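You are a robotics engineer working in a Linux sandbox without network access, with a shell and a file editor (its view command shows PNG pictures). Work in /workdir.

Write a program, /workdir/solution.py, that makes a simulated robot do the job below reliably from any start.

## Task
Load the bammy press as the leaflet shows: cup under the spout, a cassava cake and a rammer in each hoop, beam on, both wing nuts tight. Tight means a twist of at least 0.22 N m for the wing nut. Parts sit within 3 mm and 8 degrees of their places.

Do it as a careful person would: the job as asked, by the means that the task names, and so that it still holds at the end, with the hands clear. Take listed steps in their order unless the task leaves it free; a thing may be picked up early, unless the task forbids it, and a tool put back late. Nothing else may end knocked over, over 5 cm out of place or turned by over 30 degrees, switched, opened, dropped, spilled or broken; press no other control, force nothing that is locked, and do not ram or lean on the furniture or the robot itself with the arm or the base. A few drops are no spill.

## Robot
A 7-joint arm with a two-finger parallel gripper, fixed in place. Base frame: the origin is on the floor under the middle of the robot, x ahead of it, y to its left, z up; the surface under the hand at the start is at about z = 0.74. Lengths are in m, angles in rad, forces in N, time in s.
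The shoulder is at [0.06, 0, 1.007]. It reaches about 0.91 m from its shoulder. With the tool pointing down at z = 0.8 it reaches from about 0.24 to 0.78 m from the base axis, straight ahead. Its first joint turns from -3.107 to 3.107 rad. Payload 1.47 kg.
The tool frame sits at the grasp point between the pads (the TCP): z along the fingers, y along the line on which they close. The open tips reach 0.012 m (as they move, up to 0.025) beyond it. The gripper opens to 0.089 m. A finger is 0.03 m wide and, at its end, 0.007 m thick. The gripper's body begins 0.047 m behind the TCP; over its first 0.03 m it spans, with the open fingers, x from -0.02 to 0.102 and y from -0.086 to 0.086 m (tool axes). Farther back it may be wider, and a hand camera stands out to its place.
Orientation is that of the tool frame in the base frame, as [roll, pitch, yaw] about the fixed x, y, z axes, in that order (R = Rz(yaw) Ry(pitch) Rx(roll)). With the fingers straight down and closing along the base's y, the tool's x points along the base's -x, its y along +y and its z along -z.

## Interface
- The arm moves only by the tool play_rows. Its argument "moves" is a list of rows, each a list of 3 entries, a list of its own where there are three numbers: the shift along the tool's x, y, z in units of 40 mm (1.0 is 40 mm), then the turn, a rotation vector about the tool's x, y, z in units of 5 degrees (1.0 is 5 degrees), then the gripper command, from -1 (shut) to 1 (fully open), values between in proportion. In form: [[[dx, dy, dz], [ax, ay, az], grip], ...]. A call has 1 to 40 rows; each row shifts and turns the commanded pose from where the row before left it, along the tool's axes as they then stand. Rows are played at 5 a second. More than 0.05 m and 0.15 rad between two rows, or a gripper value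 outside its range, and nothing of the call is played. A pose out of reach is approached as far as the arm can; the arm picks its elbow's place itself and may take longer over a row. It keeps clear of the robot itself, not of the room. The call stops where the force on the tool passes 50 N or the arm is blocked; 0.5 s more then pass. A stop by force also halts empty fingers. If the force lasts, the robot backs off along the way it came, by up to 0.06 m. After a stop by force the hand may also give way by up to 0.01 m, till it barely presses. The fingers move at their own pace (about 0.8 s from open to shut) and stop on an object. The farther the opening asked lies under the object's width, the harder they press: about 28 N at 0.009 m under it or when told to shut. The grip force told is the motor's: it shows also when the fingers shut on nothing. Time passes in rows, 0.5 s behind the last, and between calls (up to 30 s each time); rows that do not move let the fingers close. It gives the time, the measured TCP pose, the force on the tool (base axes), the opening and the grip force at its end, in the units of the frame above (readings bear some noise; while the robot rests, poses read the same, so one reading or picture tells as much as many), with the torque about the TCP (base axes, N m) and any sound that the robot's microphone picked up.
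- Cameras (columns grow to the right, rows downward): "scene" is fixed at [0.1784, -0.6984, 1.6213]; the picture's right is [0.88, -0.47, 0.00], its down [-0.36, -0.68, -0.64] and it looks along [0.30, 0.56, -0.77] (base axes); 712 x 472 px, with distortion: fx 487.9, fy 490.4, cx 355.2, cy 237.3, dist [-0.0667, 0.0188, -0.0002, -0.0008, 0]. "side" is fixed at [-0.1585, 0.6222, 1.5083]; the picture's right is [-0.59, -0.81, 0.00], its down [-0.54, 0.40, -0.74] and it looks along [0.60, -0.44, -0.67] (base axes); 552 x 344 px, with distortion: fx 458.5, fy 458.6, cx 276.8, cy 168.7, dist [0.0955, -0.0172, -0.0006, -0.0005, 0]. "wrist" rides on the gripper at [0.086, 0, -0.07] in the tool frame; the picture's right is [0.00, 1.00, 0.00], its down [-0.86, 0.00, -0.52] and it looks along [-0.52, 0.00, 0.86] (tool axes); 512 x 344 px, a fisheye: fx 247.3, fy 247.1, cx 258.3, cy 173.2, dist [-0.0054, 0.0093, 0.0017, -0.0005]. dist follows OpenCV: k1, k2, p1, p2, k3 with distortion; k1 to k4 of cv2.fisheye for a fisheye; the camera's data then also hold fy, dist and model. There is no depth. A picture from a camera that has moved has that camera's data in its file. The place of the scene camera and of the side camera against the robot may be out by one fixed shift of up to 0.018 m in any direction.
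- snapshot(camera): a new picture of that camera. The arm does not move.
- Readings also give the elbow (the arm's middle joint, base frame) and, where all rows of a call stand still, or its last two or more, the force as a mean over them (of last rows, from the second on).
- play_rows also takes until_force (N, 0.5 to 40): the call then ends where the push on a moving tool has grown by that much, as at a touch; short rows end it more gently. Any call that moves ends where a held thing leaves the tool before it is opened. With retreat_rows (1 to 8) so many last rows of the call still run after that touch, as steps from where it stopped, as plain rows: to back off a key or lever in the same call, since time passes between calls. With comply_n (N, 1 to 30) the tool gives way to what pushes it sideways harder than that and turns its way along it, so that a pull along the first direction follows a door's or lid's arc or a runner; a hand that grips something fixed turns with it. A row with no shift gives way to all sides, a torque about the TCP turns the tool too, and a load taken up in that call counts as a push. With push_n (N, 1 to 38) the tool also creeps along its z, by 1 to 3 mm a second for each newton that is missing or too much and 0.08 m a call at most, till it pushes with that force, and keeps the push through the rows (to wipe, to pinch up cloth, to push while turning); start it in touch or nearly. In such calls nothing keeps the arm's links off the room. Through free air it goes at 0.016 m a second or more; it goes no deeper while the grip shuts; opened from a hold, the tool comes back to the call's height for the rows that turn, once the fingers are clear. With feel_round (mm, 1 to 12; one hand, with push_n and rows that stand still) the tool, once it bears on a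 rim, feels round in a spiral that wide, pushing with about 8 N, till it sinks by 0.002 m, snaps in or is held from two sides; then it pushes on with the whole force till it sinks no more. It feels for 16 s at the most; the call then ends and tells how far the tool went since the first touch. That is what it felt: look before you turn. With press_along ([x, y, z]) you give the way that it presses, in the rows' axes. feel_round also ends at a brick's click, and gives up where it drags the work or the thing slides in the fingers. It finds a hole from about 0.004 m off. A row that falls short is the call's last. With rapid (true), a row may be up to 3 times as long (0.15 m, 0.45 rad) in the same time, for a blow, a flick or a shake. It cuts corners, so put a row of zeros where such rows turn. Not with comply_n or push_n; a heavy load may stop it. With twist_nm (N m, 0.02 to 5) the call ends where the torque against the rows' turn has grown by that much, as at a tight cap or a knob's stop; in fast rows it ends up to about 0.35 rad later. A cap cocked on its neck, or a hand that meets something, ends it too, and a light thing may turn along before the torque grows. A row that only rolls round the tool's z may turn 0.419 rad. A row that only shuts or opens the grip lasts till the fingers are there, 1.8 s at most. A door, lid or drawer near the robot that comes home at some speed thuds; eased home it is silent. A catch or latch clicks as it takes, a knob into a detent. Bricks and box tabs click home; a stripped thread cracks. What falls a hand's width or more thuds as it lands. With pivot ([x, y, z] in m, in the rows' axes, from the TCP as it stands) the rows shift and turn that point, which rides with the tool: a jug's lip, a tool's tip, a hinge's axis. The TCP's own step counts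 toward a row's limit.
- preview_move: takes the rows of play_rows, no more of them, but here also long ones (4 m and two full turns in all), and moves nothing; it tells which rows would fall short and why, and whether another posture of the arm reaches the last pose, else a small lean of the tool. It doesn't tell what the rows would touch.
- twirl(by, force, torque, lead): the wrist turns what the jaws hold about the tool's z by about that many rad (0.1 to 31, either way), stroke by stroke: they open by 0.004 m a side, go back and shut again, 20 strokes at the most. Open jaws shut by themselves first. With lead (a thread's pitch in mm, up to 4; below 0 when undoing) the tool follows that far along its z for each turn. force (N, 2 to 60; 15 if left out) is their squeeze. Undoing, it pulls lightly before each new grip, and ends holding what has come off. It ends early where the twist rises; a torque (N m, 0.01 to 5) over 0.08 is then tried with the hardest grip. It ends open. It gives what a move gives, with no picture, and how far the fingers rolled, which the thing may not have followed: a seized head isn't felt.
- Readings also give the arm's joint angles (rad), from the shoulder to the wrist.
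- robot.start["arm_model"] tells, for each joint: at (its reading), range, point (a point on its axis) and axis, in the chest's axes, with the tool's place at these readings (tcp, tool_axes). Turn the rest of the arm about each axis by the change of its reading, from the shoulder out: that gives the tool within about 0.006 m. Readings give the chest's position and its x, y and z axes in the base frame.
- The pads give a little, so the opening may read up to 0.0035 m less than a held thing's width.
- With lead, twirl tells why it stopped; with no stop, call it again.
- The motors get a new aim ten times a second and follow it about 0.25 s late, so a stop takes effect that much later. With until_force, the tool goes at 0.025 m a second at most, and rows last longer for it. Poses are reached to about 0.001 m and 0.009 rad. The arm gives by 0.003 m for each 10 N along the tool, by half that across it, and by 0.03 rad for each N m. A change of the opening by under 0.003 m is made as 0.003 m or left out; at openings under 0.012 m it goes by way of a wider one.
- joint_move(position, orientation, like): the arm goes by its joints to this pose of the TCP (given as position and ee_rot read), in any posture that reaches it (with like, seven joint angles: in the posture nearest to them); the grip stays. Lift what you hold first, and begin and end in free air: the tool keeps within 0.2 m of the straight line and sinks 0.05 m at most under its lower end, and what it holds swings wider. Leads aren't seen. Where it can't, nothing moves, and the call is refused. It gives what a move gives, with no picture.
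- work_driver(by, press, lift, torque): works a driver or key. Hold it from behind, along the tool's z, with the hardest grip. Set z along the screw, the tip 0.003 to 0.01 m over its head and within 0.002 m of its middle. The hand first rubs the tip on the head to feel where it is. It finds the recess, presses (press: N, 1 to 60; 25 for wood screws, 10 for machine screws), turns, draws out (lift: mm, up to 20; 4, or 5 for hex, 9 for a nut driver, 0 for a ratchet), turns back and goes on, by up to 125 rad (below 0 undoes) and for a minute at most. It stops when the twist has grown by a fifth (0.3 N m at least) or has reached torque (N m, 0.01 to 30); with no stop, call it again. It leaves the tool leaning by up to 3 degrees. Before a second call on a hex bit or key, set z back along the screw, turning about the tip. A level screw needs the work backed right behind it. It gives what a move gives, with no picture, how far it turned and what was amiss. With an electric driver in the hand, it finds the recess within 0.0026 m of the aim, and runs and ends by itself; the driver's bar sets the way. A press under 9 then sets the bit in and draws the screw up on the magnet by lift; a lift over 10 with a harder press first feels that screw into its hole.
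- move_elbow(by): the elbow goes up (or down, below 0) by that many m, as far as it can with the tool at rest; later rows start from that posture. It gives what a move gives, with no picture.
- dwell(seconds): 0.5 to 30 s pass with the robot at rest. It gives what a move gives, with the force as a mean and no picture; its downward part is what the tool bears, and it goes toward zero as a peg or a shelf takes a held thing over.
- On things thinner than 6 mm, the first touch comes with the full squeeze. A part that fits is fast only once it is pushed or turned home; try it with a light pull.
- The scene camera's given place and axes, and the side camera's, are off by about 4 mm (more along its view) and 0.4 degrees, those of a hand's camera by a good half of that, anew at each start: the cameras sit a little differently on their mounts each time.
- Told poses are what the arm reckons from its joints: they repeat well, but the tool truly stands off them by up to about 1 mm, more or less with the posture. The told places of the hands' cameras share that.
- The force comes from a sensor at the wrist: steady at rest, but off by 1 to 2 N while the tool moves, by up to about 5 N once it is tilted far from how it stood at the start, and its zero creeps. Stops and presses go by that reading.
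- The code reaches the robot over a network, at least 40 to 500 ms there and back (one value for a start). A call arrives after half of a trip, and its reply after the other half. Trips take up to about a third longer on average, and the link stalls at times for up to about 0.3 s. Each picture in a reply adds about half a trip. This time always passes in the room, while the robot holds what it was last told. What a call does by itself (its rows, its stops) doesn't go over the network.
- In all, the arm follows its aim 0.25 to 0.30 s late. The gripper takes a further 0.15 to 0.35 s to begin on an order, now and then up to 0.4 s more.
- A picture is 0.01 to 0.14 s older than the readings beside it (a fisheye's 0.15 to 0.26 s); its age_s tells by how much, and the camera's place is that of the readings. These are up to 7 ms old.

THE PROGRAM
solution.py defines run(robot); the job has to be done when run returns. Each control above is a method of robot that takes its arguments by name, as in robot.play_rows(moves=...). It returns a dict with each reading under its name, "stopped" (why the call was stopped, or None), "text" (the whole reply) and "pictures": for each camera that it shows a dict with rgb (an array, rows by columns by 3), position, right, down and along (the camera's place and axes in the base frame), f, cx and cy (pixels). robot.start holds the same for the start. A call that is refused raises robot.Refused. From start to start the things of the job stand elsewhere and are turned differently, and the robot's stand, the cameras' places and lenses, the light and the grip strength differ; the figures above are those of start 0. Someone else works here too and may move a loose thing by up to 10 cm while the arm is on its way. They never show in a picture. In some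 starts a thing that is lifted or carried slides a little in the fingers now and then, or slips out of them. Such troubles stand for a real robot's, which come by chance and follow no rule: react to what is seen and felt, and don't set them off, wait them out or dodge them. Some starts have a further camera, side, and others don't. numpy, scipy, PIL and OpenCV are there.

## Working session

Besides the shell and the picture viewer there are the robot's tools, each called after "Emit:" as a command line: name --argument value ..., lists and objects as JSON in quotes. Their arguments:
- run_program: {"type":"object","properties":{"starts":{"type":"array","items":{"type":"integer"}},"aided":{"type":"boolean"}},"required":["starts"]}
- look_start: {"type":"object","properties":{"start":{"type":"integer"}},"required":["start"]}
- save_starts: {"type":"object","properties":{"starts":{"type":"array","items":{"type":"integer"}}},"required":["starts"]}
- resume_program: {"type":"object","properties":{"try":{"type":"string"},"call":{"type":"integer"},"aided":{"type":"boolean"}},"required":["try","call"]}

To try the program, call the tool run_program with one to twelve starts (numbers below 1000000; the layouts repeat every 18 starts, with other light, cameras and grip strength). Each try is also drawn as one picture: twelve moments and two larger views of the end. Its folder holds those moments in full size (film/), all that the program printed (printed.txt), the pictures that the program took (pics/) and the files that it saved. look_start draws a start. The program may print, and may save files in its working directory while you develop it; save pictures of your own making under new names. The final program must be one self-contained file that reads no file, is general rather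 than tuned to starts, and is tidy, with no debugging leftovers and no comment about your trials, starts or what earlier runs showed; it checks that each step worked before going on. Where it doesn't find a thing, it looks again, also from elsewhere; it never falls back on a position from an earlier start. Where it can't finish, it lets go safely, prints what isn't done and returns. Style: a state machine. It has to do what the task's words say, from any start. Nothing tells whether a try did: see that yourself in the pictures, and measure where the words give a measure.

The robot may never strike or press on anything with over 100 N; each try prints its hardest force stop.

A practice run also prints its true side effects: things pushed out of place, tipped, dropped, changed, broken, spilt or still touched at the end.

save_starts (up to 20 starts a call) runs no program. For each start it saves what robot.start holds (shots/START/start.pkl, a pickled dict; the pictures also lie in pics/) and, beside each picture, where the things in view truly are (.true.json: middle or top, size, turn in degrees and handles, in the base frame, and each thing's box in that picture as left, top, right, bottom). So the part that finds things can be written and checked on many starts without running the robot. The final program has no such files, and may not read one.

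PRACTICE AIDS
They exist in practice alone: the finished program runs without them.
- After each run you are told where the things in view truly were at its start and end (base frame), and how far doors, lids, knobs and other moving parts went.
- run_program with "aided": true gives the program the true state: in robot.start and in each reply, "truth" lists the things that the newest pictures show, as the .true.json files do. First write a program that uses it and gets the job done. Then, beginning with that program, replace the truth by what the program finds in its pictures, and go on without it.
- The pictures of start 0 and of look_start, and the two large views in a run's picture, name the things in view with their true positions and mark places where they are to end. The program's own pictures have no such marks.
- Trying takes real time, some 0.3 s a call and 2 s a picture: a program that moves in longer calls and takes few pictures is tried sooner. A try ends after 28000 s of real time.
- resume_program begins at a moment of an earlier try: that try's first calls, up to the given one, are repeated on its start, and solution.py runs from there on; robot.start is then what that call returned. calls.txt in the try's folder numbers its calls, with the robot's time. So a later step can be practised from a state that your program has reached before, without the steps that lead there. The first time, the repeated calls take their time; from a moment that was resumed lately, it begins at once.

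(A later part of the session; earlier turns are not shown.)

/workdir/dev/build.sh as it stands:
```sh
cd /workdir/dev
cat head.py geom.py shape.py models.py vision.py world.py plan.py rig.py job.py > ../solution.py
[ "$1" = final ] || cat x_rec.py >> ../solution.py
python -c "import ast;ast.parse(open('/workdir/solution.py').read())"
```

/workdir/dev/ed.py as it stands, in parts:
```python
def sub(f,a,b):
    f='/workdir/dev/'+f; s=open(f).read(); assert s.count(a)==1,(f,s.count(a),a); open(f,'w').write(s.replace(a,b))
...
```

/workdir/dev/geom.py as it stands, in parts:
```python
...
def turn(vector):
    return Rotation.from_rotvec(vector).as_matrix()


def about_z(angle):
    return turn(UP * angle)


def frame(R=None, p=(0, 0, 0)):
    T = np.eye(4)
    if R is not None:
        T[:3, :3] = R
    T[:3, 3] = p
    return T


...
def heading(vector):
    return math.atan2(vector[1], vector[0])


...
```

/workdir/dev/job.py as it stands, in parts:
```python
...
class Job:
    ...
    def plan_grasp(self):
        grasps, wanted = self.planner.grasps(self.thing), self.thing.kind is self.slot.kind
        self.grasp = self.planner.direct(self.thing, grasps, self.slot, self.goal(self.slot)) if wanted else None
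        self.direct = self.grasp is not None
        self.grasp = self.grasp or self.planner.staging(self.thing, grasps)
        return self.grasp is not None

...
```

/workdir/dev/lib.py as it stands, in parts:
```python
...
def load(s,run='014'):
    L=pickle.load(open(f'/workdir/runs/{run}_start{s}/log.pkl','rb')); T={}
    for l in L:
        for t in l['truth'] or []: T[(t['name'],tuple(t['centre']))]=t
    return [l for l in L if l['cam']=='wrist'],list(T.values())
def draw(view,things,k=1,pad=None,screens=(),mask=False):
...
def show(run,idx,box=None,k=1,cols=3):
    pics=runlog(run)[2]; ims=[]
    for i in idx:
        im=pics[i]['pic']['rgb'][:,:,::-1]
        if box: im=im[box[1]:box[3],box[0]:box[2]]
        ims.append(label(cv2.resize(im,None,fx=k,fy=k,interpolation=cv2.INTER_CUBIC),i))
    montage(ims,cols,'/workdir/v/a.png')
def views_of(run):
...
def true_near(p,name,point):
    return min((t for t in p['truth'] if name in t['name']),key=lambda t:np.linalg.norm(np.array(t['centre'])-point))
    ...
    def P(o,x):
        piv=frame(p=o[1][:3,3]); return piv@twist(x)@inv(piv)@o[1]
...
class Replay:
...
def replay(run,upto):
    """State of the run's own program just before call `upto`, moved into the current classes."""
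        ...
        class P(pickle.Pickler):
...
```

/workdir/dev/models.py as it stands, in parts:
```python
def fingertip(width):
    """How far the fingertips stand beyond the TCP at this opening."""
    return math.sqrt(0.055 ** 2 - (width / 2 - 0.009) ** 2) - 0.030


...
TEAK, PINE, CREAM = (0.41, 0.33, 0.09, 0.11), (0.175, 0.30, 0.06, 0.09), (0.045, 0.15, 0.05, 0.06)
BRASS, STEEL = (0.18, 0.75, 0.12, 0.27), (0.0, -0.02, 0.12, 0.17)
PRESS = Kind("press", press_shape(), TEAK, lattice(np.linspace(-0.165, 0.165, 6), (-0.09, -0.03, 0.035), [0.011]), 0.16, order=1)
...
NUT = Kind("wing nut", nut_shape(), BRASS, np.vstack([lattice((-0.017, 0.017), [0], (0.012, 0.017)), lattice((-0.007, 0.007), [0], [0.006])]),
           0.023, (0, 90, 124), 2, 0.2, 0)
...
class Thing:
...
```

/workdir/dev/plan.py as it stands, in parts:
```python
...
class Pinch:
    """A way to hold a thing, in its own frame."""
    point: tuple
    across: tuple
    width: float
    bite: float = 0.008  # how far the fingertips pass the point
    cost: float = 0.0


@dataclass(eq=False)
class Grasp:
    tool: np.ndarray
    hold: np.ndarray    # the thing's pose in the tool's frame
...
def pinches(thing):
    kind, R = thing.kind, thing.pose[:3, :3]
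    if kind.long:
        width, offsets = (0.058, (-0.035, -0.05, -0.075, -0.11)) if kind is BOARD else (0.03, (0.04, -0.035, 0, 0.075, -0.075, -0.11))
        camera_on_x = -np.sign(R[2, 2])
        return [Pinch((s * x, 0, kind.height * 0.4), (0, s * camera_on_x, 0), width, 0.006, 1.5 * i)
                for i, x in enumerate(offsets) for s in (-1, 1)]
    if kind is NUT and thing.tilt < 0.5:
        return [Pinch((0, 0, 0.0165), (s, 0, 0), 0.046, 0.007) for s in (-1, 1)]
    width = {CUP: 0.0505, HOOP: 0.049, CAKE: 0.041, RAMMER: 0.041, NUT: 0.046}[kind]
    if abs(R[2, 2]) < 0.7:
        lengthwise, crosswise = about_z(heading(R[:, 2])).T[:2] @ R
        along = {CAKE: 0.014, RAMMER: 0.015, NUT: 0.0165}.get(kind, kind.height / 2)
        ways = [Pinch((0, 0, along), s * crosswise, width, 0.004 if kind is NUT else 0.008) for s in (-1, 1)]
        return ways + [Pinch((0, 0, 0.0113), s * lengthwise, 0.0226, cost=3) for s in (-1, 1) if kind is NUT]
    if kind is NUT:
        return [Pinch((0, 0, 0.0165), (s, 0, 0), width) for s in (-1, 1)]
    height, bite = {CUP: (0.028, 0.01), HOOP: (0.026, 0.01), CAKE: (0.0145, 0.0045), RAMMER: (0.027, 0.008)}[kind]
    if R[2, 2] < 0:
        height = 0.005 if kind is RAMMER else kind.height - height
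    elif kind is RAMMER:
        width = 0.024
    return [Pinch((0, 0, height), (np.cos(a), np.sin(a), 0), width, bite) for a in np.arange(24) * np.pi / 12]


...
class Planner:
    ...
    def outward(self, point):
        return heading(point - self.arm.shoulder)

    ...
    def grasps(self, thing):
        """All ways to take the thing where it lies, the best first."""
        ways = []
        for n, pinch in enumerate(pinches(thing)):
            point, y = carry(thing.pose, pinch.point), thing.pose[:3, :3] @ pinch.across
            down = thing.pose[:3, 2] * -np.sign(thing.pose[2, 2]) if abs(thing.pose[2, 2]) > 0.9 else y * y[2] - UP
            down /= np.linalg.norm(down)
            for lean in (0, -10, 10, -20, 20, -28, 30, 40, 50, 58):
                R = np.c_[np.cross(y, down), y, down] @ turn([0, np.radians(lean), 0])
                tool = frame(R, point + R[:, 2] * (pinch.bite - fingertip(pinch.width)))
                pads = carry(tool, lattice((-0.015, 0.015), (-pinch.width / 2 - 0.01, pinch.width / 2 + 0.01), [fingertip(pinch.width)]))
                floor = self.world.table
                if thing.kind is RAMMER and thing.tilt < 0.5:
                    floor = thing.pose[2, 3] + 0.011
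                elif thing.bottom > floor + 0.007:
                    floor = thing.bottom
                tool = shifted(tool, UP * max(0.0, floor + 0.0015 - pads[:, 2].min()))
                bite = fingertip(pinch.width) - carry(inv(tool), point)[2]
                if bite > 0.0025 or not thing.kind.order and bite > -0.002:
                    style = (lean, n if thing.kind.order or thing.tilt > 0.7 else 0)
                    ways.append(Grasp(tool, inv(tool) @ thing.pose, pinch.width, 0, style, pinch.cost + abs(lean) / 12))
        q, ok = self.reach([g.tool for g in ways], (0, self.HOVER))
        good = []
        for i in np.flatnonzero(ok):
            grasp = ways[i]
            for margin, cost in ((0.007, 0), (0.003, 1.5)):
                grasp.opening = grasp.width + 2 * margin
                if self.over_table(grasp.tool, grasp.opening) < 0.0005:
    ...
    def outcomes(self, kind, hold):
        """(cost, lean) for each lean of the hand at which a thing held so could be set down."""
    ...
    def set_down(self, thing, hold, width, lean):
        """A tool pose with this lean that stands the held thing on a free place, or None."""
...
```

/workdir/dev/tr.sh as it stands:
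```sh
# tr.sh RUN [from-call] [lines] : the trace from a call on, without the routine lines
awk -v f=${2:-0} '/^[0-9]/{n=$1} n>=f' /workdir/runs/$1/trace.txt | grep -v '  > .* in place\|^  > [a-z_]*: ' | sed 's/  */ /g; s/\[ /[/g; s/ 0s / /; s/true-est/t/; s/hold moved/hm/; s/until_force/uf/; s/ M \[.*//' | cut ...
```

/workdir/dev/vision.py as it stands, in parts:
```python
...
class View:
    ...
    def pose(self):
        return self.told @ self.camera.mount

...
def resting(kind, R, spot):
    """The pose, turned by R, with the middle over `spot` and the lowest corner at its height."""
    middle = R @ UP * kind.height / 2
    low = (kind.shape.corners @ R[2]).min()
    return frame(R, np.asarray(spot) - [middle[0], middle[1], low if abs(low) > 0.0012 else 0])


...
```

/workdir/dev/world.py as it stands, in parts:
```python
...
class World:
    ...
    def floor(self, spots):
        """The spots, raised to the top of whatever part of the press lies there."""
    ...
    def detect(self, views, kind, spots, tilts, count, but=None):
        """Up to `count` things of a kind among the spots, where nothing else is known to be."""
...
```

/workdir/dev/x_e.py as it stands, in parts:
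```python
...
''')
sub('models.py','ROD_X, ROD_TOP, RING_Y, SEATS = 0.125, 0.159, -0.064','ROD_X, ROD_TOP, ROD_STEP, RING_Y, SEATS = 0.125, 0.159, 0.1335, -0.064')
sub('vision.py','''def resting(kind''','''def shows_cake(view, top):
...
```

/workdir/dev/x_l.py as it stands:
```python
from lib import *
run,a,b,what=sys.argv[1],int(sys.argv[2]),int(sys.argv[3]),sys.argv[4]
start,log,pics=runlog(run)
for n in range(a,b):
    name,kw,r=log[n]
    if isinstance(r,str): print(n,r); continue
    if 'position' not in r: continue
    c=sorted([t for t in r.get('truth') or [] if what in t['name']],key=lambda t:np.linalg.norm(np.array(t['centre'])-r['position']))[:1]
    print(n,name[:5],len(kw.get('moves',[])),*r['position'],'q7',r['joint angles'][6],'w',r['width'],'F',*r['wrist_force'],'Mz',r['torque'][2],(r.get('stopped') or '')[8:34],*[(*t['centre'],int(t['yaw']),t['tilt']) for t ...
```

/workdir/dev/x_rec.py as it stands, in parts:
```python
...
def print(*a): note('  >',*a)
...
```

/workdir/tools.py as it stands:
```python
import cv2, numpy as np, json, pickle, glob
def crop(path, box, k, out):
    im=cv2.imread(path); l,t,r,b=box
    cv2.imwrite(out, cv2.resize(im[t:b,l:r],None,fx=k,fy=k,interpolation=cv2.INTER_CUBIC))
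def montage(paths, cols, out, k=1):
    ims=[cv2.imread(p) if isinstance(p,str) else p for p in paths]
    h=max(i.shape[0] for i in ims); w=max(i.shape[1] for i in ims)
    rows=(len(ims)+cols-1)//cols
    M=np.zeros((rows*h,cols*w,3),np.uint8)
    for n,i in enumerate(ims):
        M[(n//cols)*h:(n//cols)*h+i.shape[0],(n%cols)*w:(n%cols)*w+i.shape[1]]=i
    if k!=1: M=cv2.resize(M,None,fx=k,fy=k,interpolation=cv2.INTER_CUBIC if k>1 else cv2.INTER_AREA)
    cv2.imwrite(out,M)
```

```bash
cd /workdir/dev; sh tr.sh 019_start10 600 30; cat > x_t.py <<'E'
from lib import *
job,log,pics=replay('019_start10',636)
t=job.thing; print(t.kind.name,t.middle,np.degrees(t.tilt),t.score,t.edges)
V=job.sights
n=[i for i,p in enumerate(pics) if p and p['n']<636][-1]; print(n,true_near(pics[n],'nut',t.middle))
w=job.world
spots=w.floor(w.map.spots(t.middle,0.02))
ims=[]
for tilt in (0,90,124):
    for f in w.detect(V,NUT,spots,[tilt],1,t):
        print(tilt,f.middle,np.degrees(f.tilt),f.score,f.edges,np.degrees(heading(f.pose[:3,2]))); ims.append(draw(V[0],[f],6,15))
ims.append(draw(V[0],[t],6,15))
montage(ims,4,'/workdir/v/a.png')
E
python3 x_t.py
```

```text
602 p102 verify->CHOOSE wing nut [473.6 -296.4 899.9] tilt 0 sc 0.44 | t [0.6 0.6 0.7] tilt 0 off goal [0.1 0. 0. ]
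606 p103 locate->APPROACH 1s wing nut [241.9 -750.5 748.7] tilt 90 sc 0.35 | t [0.3 -0.3 -0.1] tilt 90
610 p104 approach->TAKE wing nut [241.8 -750.6 748.7] tilt 90 sc 0.36 | t [0.5 -0.1 -0.1] tilt 90 style (20, 3) cost 4.7 direct False
613 p104 take !! the fingers missed the wing nut
617 p104 recover->LOCATE 
620 p105 locate->SEARCH wing nut [242. -751.1 750.5] tilt 90 sc 0.00 | t [-10.7 1.4 -2.9] tilt 124
624 p108 search->LOCATE 1s wing nut [231.1 -750.3 746.5] tilt 98 sc 0.25 | t [0.2 0.5 1.1] tilt 124
633 p109 locate->SEARCH wing nut [231.1 -750.3 746.5] tilt 98 sc 0.25 | t [0.2 0.5 1.1] tilt 124
636 p112 search->LOCATE 1s wing nut [230.6 -750.1 747.5] tilt 124 sc 0.26 | t [0.8 0.4 0. ] tilt 124
645 p113 locate->SEARCH wing nut [230.6 -750.1 747.5] tilt 124 sc 0.26 | t [0.8 0.4 0. ] tilt 124
648 p116 search->LOCATE 1s wing nut [230.5 -750.1 747.6] tilt 124 sc 0.29 | t [0.8 0.3 -0.1] tilt 124
657 p117 locate->APPROACH wing nut [230.1 -750.2 747.6] tilt 124 sc 0.31 | t [1.2 0.4 -0.1] tilt 124
660 p117 approach->MAKE_ROOM wing nut [230.1 -750.2 747.6] tilt 124 sc 0.31 | t [1.2 0.4 -0.1] tilt 124
660 p117 make_room !! no way to take the wing nut
660 p117 recover->SURVEY 
662 p128 survey->TAKE_STOCK 
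695 p128 take_stock->CHOOSE 13s nut:0.35/124
695 p129 locate->APPROACH wing nut [230.1 -750.4 747.6] tilt 124 sc 0.28 | t [1.2 0.5 -0. ] tilt 124
698 p129 approach->MAKE_ROOM wing nut [230.1 -750.4 747.6] tilt 124 sc 0.28 | t [1.2 0.5 -0. ] tilt 124
698 p129 make_room !! no way to take the wing nut
698 p129 recover->LOCATE 
700 p130 locate->APPROACH wing nut [230.2 -750.4 747.7] tilt 124 sc 0.26 | t [1.1 0.6 -0.1] tilt 124
703 p130 approach->MAKE_ROOM wing nut [230.2 -750.4 747.7] tilt 124 sc 0.26 | t [1.1 0.6 -0.1] tilt 124
703 p130 make_room !! no way to take the wing nut
703 p130 recover->SURVEY 
705 p141 survey->TAKE_STOCK 
738 p141 take_stock->CHOOSE 12s nut:0.30/124
738 p142 locate->SEARCH wing nut [230.7 -749.5 747.8] tilt 124 sc 0.30 | t [0.5 -0.4 -0.2] tilt 124
741 p145 search->LOCATE 1s wing nut [230.5 -750.2 747.7] tilt 124 sc 0.28 | t [0.7 0.3 -0.1] tilt 124
750 p146 locate->APPROACH wing nut [229.9 -750.3 747.5] tilt 124 sc 0.34 | t [1.3 0.3 0.1] tilt 124
wing nut [ 0.2311 -0.7503  0.7465] 97.73289066163844 0.2527077581260398 0.4756308429615998
109 {'name': 'wing nut', 'centre': [0.231, -0.751, 0.748], 'size': [0.046, 0.019, 0.023], 'yaw': -76.0, 'tilt': 124, 'foot_top_z': [0.734, 0.762]}
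```

```bash
cd /workdir/dev; cat > x_t.py <<'E'
from lib import *
job,log,pics=replay('019_start10',700)
t=job.thing; print(t.kind.name,t.middle,np.degrees(t.tilt),t.score,t.edges,np.degrees(heading(t.pose[:3,2])),np.degrees(job.planner.outward(t.middle)))
V=job.sights
ims=[draw(V[0],[t],6,15),draw(V[0],[t],1)]
montage(ims,2,'/workdir/v/a.png')
G=job.planner.grasps(t)
for g in G: print(g.style,g.cost,job.planner.outcomes(NUT,g.hold))
print([ (p.point,p.across) for p in pinches(t)])
E
python3 x_t.py
```

```text
wing nut [ 0.2301 -0.7504  0.7476] 124.00000000000003 0.2775624725125929 0.6654770849072214 -166.66517940051634 -77.2139396767259
(58, 3) 9.065831821743696 [(np.float64(21.38266294496875), np.float64(0.6981317007977318)), (np.float64(21.540049834024046), np.float64(0.8726646259971648)), (np.float64(21.67895763282338), np.float64(1.0122909661567112)), (np.float64(22.113267354885917), np.float64(0.5235987755982988))]
[((0, 0, 0.0165), array([-0.9999, -0.0113, -0.    ])), ((0, 0, 0.0165), array([0.9999, 0.0113, 0.    ])), ((0, 0, 0.0113), array([ 0.0063, -0.5592, -0.829 ])), ((0, 0, 0.0113), array([-0.0063,  0.5592,  0.829 ]))]
```

View /workdir/v/a.png

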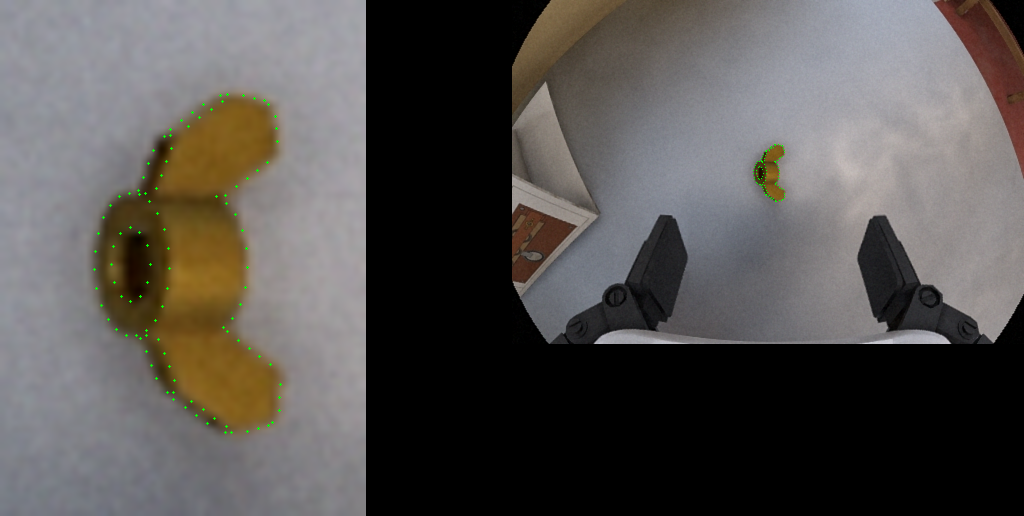

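```bash
cd /workdir/dev; python3 x_l.py 019_start10 612 620 nut; python3 - <<'E'
import json,glob,numpy as np
for s in range(18):
    T={}
    for f in glob.glob(f'/workdir/shots/{s}/**/*.true.json',recursive=True):
        d=json.load(open(f)); d=d if isinstance(d,list) else d.get('things',d)
        for t in d: T[(t['name'],tuple(t['centre']))]=t
    print(s,' '.join('%s:%.2f%s'%(t['name'].split()[-1],np.hypot(t['centre'][0]-0.06,t['centre'][1]),'/%d'%t['tilt'] if t.get('tilt') else '') for t in T.values() if np.hypot(t['centre'][0]-0.06,t['centre'][1])>0.68 or t.get('tilt')))
E
```

```text
613 play_ 1 0.2393 -0.7466 0.815 q7 -0.208 w 0.0364 F 0.0 1.0 -0.2 Mz -0.01  (0.242, -0.752, 0.749, -66, 90)
614 play_ 1 0.2394 -0.7466 0.815 q7 -0.208 w 0.0364 F 0.3 1.0 0.2 Mz -0.03  (0.242, -0.752, 0.749, -66, 90)
615 play_ 12 0.239 -0.7461 0.7699 q7 -0.215 w 0.0364 F 0.3 0.9 0.2 Mz -0.03  (0.242, -0.752, 0.749, -66, 90)
616 play_ 1 0.2393 -0.7466 0.7717 q7 -0.215 w 0.0156 F 0.6 0.8 2.6 Mz -0.01  (0.236, -0.752, 0.749, -78, 93)
617 dwell 0 0.2393 -0.7465 0.7717 q7 -0.215 w 0.0156 F 0.5 1.1 2.5 Mz -0.01  (0.236, -0.752, 0.749, -78, 93)
618 play_ 1 0.2397 -0.7455 0.7697 q7 -0.213 w 0.0384 F 0.0 0.9 -0.1 Mz -0.01  (0.231, -0.751, 0.748, -76, 124)
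619 play_ 5 0.2398 -0.7461 0.8308 q7 -0.209 w 0.0384 F 0.0 1.1 -0.1 Mz -0.02  (0.231, -0.751, 0.748, -76, 124)
0 hoop:0.68 rammer:0.73 rammer:0.70 nut:0.53/90 nut:0.61/90
1 cake:0.70 nut:0.67/90 nut:0.72/90 leaflet:0.71
2 hoop:0.70 cake:0.78 nut:0.71/90 nut:0.67/90
3 cup:0.68 cake:0.76 rammer:0.83 cake:0.79 nut:0.43/90 nut:0.56/90
4 cake:0.49/7 rammer:0.72 nut:0.58/90 nut:0.65/90
5 hoop:0.71 rammer:0.73 nut:0.57/90 nut:0.58/90
6 rammer:0.72 cake:0.70 rammer:0.87 rammer:0.75 nut:0.65/90 nut:0.66/90
7 cake:0.55/8 rammer:0.74 cake:0.73 nut:0.58/90 nut:0.56/90
8 cake:0.71 rammer:0.80 hoop:0.82 cake:0.82 rammer:0.72 nut:0.58/90 nut:0.63/90
9 cake:0.72 nut:0.70/90 nut:0.48/90
10 cake:0.76 cake:0.72 nut:0.74/90 nut:0.77/90 leaflet:0.79
11 rammer:0.77 nut:0.76/90 nut:0.52/90
12 cup:0.69 cake:0.74/10 rammer:0.74 nut:0.64/90 nut:0.74/90
13 rammer:0.70 hoop:0.71 rammer:0.70 cake:0.55/8 rammer:0.81 nut:0.53/90 nut:0.75/90
14 cup:0.73 rammer:0.78 nut:0.57/90 nut:0.72/90
15 hoop:0.73 cake:0.67/9 cake:0.69 cake:0.69 nut:0.63/90 nut:0.67/90 mat:0.69
16 hoop:0.69 rammer:0.73 hoop:0.73 nut:0.67/90 nut:0.39/90
17 hoop:0.73 cake:0.86 nut:0.53/90 nut:0.28/90
```

```bash
cd /workdir/dev; cat ed.py; python3 - <<'E'
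from ed import *
sub('plan.py',"""    cost: float = 0.0


@dataclass(eq=False)
class Grasp""","""    cost: float = 0.0
    slide: float = 0.0   # how far off the middle of the pads the point lies, towards their lower corner


@dataclass(eq=False)
class Grasp""")
sub('plan.py',"""        return ways + [Pinch((0, 0, 0.0113), s * lengthwise, 0.0226, cost=3) for s in (-1, 1) if kind is NUT]
""","""        if kind is NUT:
            ways += [Pinch((0, 0, 0.0113), s * lengthwise, 0.026, cost=4) for s in (-1, 1)]
            ways += [Pinch(w.point, w.across, w.width, 0.004, w.cost + 2, 0.009) for w in ways]
        return ways
""")
sub('plan.py',"tool = frame(R, point + R[:, 2] * (pinch.bite - fingertip(pinch.width)))","tool = frame(R, point + R @ [pinch.slide * np.sign(R[2, 0]), 0, pinch.bite - fingertip(pinch.width)])")
sub('models.py',"BRASS, STEEL = (0.18, 0.75, 0.12, 0.27)","BRASS, STEEL = (0.2, 0.85, 0.13, 0.33)")
E
cat > x_t.py <<'E'
from lib import *
from multiprocessing import Pool
job,log,pics=replay('019_start10',700)
w=job.world
def f(a):
    tilt,roll,r=a; out=[]
    for h in np.arange(0,360,30):
        p=job.rig.arm.shoulder+about_z(np.radians(-77))[:,0]*r; p[2]=w.table
        R=about_z(np.radians(-77+h+90))@turn([np.radians(tilt),0,0])@about_z(roll)
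        t=Thing(NUT,resting(NUT,R,p),0.5); w.loose=[t]; job.thing=t
        ok=job.plan_grasp()
        if ok:
            g=job.grasp; o=job.planner.outcomes(NUT,g.hold)
            c=next(c for c,l in o if job.planner.set_down(t,g.hold,g.width,l) is not None)
            out.append('%3d/%d:%2.0f'%(*g.style,c))
        else: out.append('  --    ')
    return '%3d %4.1f %.2f '%a+' '.join(out)
with Pool(8) as P:
    for s in P.map(f,[(t,ro,r) for t,ro in ((90,0),(90,0.31),(124,0)) for r in (0.3,0.45,0.6,0.7,0.74,0.78,0.83)]): print(s)
E
nproc; time python3 x_t.py
```

```text
def sub(f,a,b):
    f='/workdir/dev/'+f; s=open(f).read(); assert s.count(a)==1,(f,s.count(a),a); open(f,'w').write(s.replace(a,b))
def between(f,a,z,b):
    f='/workdir/dev/'+f; s=open(f).read(); assert s.count(a)==1,(f,s.count(a),a); i=s.index(a); j=s.index(z,i+1) if z else len(s); open(f,'w').write(s[:i]+b+s[j:])
2
 90  0.0 0.30 -20/0: 2 -20/0: 2 -20/0: 2 -20/0: 2 -20/0: 2 -20/0: 2   0/1:15 -20/0: 2 -20/0: 2 -20/0: 2 -20/0: 2 -20/0: 2
 90  0.0 0.45   0/3:15 -10/4: 3   0/1:15 -10/0: 3 -28/4: 1   0/3:15  58/5: 1 -20/0: 2 -20/0: 2 -20/0: 2 -20/0: 2 -28/4: 1
 90  0.0 0.60 -20/0: 2 -20/0: 2 -20/0: 2 -10/0: 3   0/1:15 -10/0: 3  58/5: 1 -20/0: 2 -20/0: 2 -20/0: 2 -20/0: 2 -20/0: 2
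 90  0.0 0.70   0/0: 6   0/0: 6   0/0: 6 -20/0: 2 -20/0: 2 -20/0: 2  58/5: 1 -20/0: 2 -20/0: 2 -20/0: 2   0/0: 6   0/0: 6
 90  0.0 0.74  10/0:15  10/0:15  10/0:15  10/2:15 -20/0: 2 -20/0: 2  58/5: 1 -20/0: 2 -20/0: 2  10/3:15  10/0:15  10/0:15
 90  0.0 0.78  20/0:15  20/0:15  20/2:15  20/2:15  50/5: 1 -20/0: 2  50/5: 1 -20/0: 2  58/5: 1  20/3:15  20/3:15  20/0:15
 90  0.0 0.83  30/4:16  40/4:16  40/6:15  30/6:15  40/6:15  50/5: 1  50/5: 1  58/5: 1  40/7:15  30/7:15  40/7:15  40/4:16
 90  0.3 0.30 -20/0: 2 -20/0: 2 -20/0: 2 -20/0: 2 -20/0: 2 -20/0: 2   0/1:15 -20/0: 2 -20/0: 2 -20/0: 2 -20/0: 2 -20/0: 2
 90  0.3 0.45   0/3:15 -10/4: 3   0/1:15 -10/0: 3 -28/4: 1   0/3:15  58/5: 1 -20/0: 2 -20/0: 2 -20/0: 2 -20/0: 2 -28/4: 1
 90  0.3 0.60 -20/0: 2 -20/0: 2 -20/0: 2 -10/0: 3   0/4: 6 -10/0: 3  58/5: 1 -20/0: 2 -20/0: 2 -20/0: 2 -20/0: 2 -20/0: 2
 90  0.3 0.70   0/0: 6   0/0: 6   0/0: 6 -20/0: 2 -20/0: 2 -20/0: 2  58/5: 1 -20/0: 2 -20/0: 2 -20/0: 2   0/0: 6   0/0: 6
 90  0.3 0.74  10/0:15  10/0:15  10/0:15  10/2:15 -20/0: 2 -20/0: 2  58/5: 1 -20/0: 2 -20/0: 2  10/3:15  10/0:15  10/0:15
 90  0.3 0.78  20/0:15  20/0:15  20/2:15  20/2:15  50/5: 1 -20/0: 2  50/5: 1 -20/0: 2  58/5: 1  20/3:15  20/3:15  20/0:15
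 90  0.3 0.83  30/4:16  40/4:16  40/6:16  30/6:16  40/6:16  50/5: 1  50/5: 1  58/5: 1  40/7:15  30/7:15  40/7:15  40/4:16
124  0.0 0.30   0/0:16   0/0:16   0/0:16   0/0:16   0/1:16   0/1:16   0/1:16   0/1:16   0/1:16   0/0:16   0/0:16   0/0:16
124  0.0 0.45   0/3:21   0/4:16   0/1:16   0/0:16   0/1:16   0/3:21   0/2:21   0/1:16   0/0:16   0/0:16   0/0:16  10/4:16
124  0.0 0.60   0/0:16   0/0:16   0/0:16   0/0:16   0/1:16   0/1:16   0/1:16   0/1:16   0/1:16   0/0:16   0/0:16   0/0:16
124  0.0 0.70   0/0:16   0/0:16   0/0:16   0/0:16   0/1:16   0/1:16   0/1:16   0/1:16   0/1:16   0/0:16   0/0:16   0/0:16
124  0.0 0.74  10/4:16  10/4:16  10/2:21  10/2:21  10/5:15  10/5:15  10/5:15  10/5:15  10/5:15  10/3:21  10/3:21  10/4:16
124  0.0 0.78   --      40/6:21  20/6:21  20/6:21  20/6:21  40/6:21   --      40/7:21  20/7:21  20/7:21  20/7:21  40/7:21
124  0.0 0.83   --       --      40/6:21  30/6:21  40/6:21   --       --       --      40/7:21  30/7:21  40/7:21   --    
real	0m25.612s
user	0m49.441s
sys	0m0.333s
```

```bash
cd /workdir/dev; python3 - <<'E'
from ed import *
sub('plan.py',"                if bite > 0.0025 or not thing.kind.order and bite > -0.002:\n","                if bite > (0.001 if pinch.slide else 0.0025 if thing.kind.order else -0.002):\n")
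sub('plan.py',"0.004, w.cost + 2, 0.009)","0.005, w.cost + 2, 0.01)")
E
sed -i 's/((90,0),(90,0.31),(124,0))/((90,0),(124,0))/; s/(0.3,0.45,0.6,0.7,0.74,0.78,0.83)/(0.6,0.74,0.78,0.83)/' x_t.py; python3 x_t.py; sh build.sh
```

```text
 90  0.0 0.60 -20/0: 2 -20/0: 2 -20/0: 2 -10/0: 3   0/1:15 -20/4: 2  58/5: 1 -20/0: 2 -20/0: 2 -20/0: 2 -20/0: 2 -20/0: 2
 90  0.0 0.74  10/0:15  10/0:15  10/0:15  10/2:15 -20/0: 2 -20/0: 2  58/5: 1 -20/0: 2 -20/0: 2  10/3:15  10/0:15  10/0:15
 90  0.0 0.78  20/0:15  20/0:15  20/2:15  20/2:15  50/5: 1 -20/0: 2  50/5: 1 -20/0: 2  58/5: 1  20/3:15  20/3:15  20/0:15
 90  0.0 0.83  30/4:16  40/4:16  40/6:15  30/6:15  40/6:15  50/5: 1  50/5: 1  58/5: 1  40/7:15  30/7:15  40/7:15  40/4:16
124  0.0 0.60   0/0:16   0/0:16   0/0:16   0/0:16   0/1:16   0/1:16   0/1:16   0/1:16   0/1:16   0/0:16   0/0:16   0/0:16
124  0.0 0.74  10/4:16  10/4:16  20/4:16  10/2:21  10/5:15  10/5:15  10/5:15  10/5:15  10/5:15  10/3:21  20/4:16  10/4:16
124  0.0 0.78  20/4:16  20/4:16  40/4:21  20/6:21  40/5:15  20/5:15  20/5:15  20/5:15  40/5:15  20/7:21  40/4:21  20/4:16
124  0.0 0.83  30/4:16  40/4:21  40/6:21  30/6:21  40/6:21  40/5:15  30/5:15  40/5:15  40/7:21  30/7:21  40/7:21  40/4:21
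```

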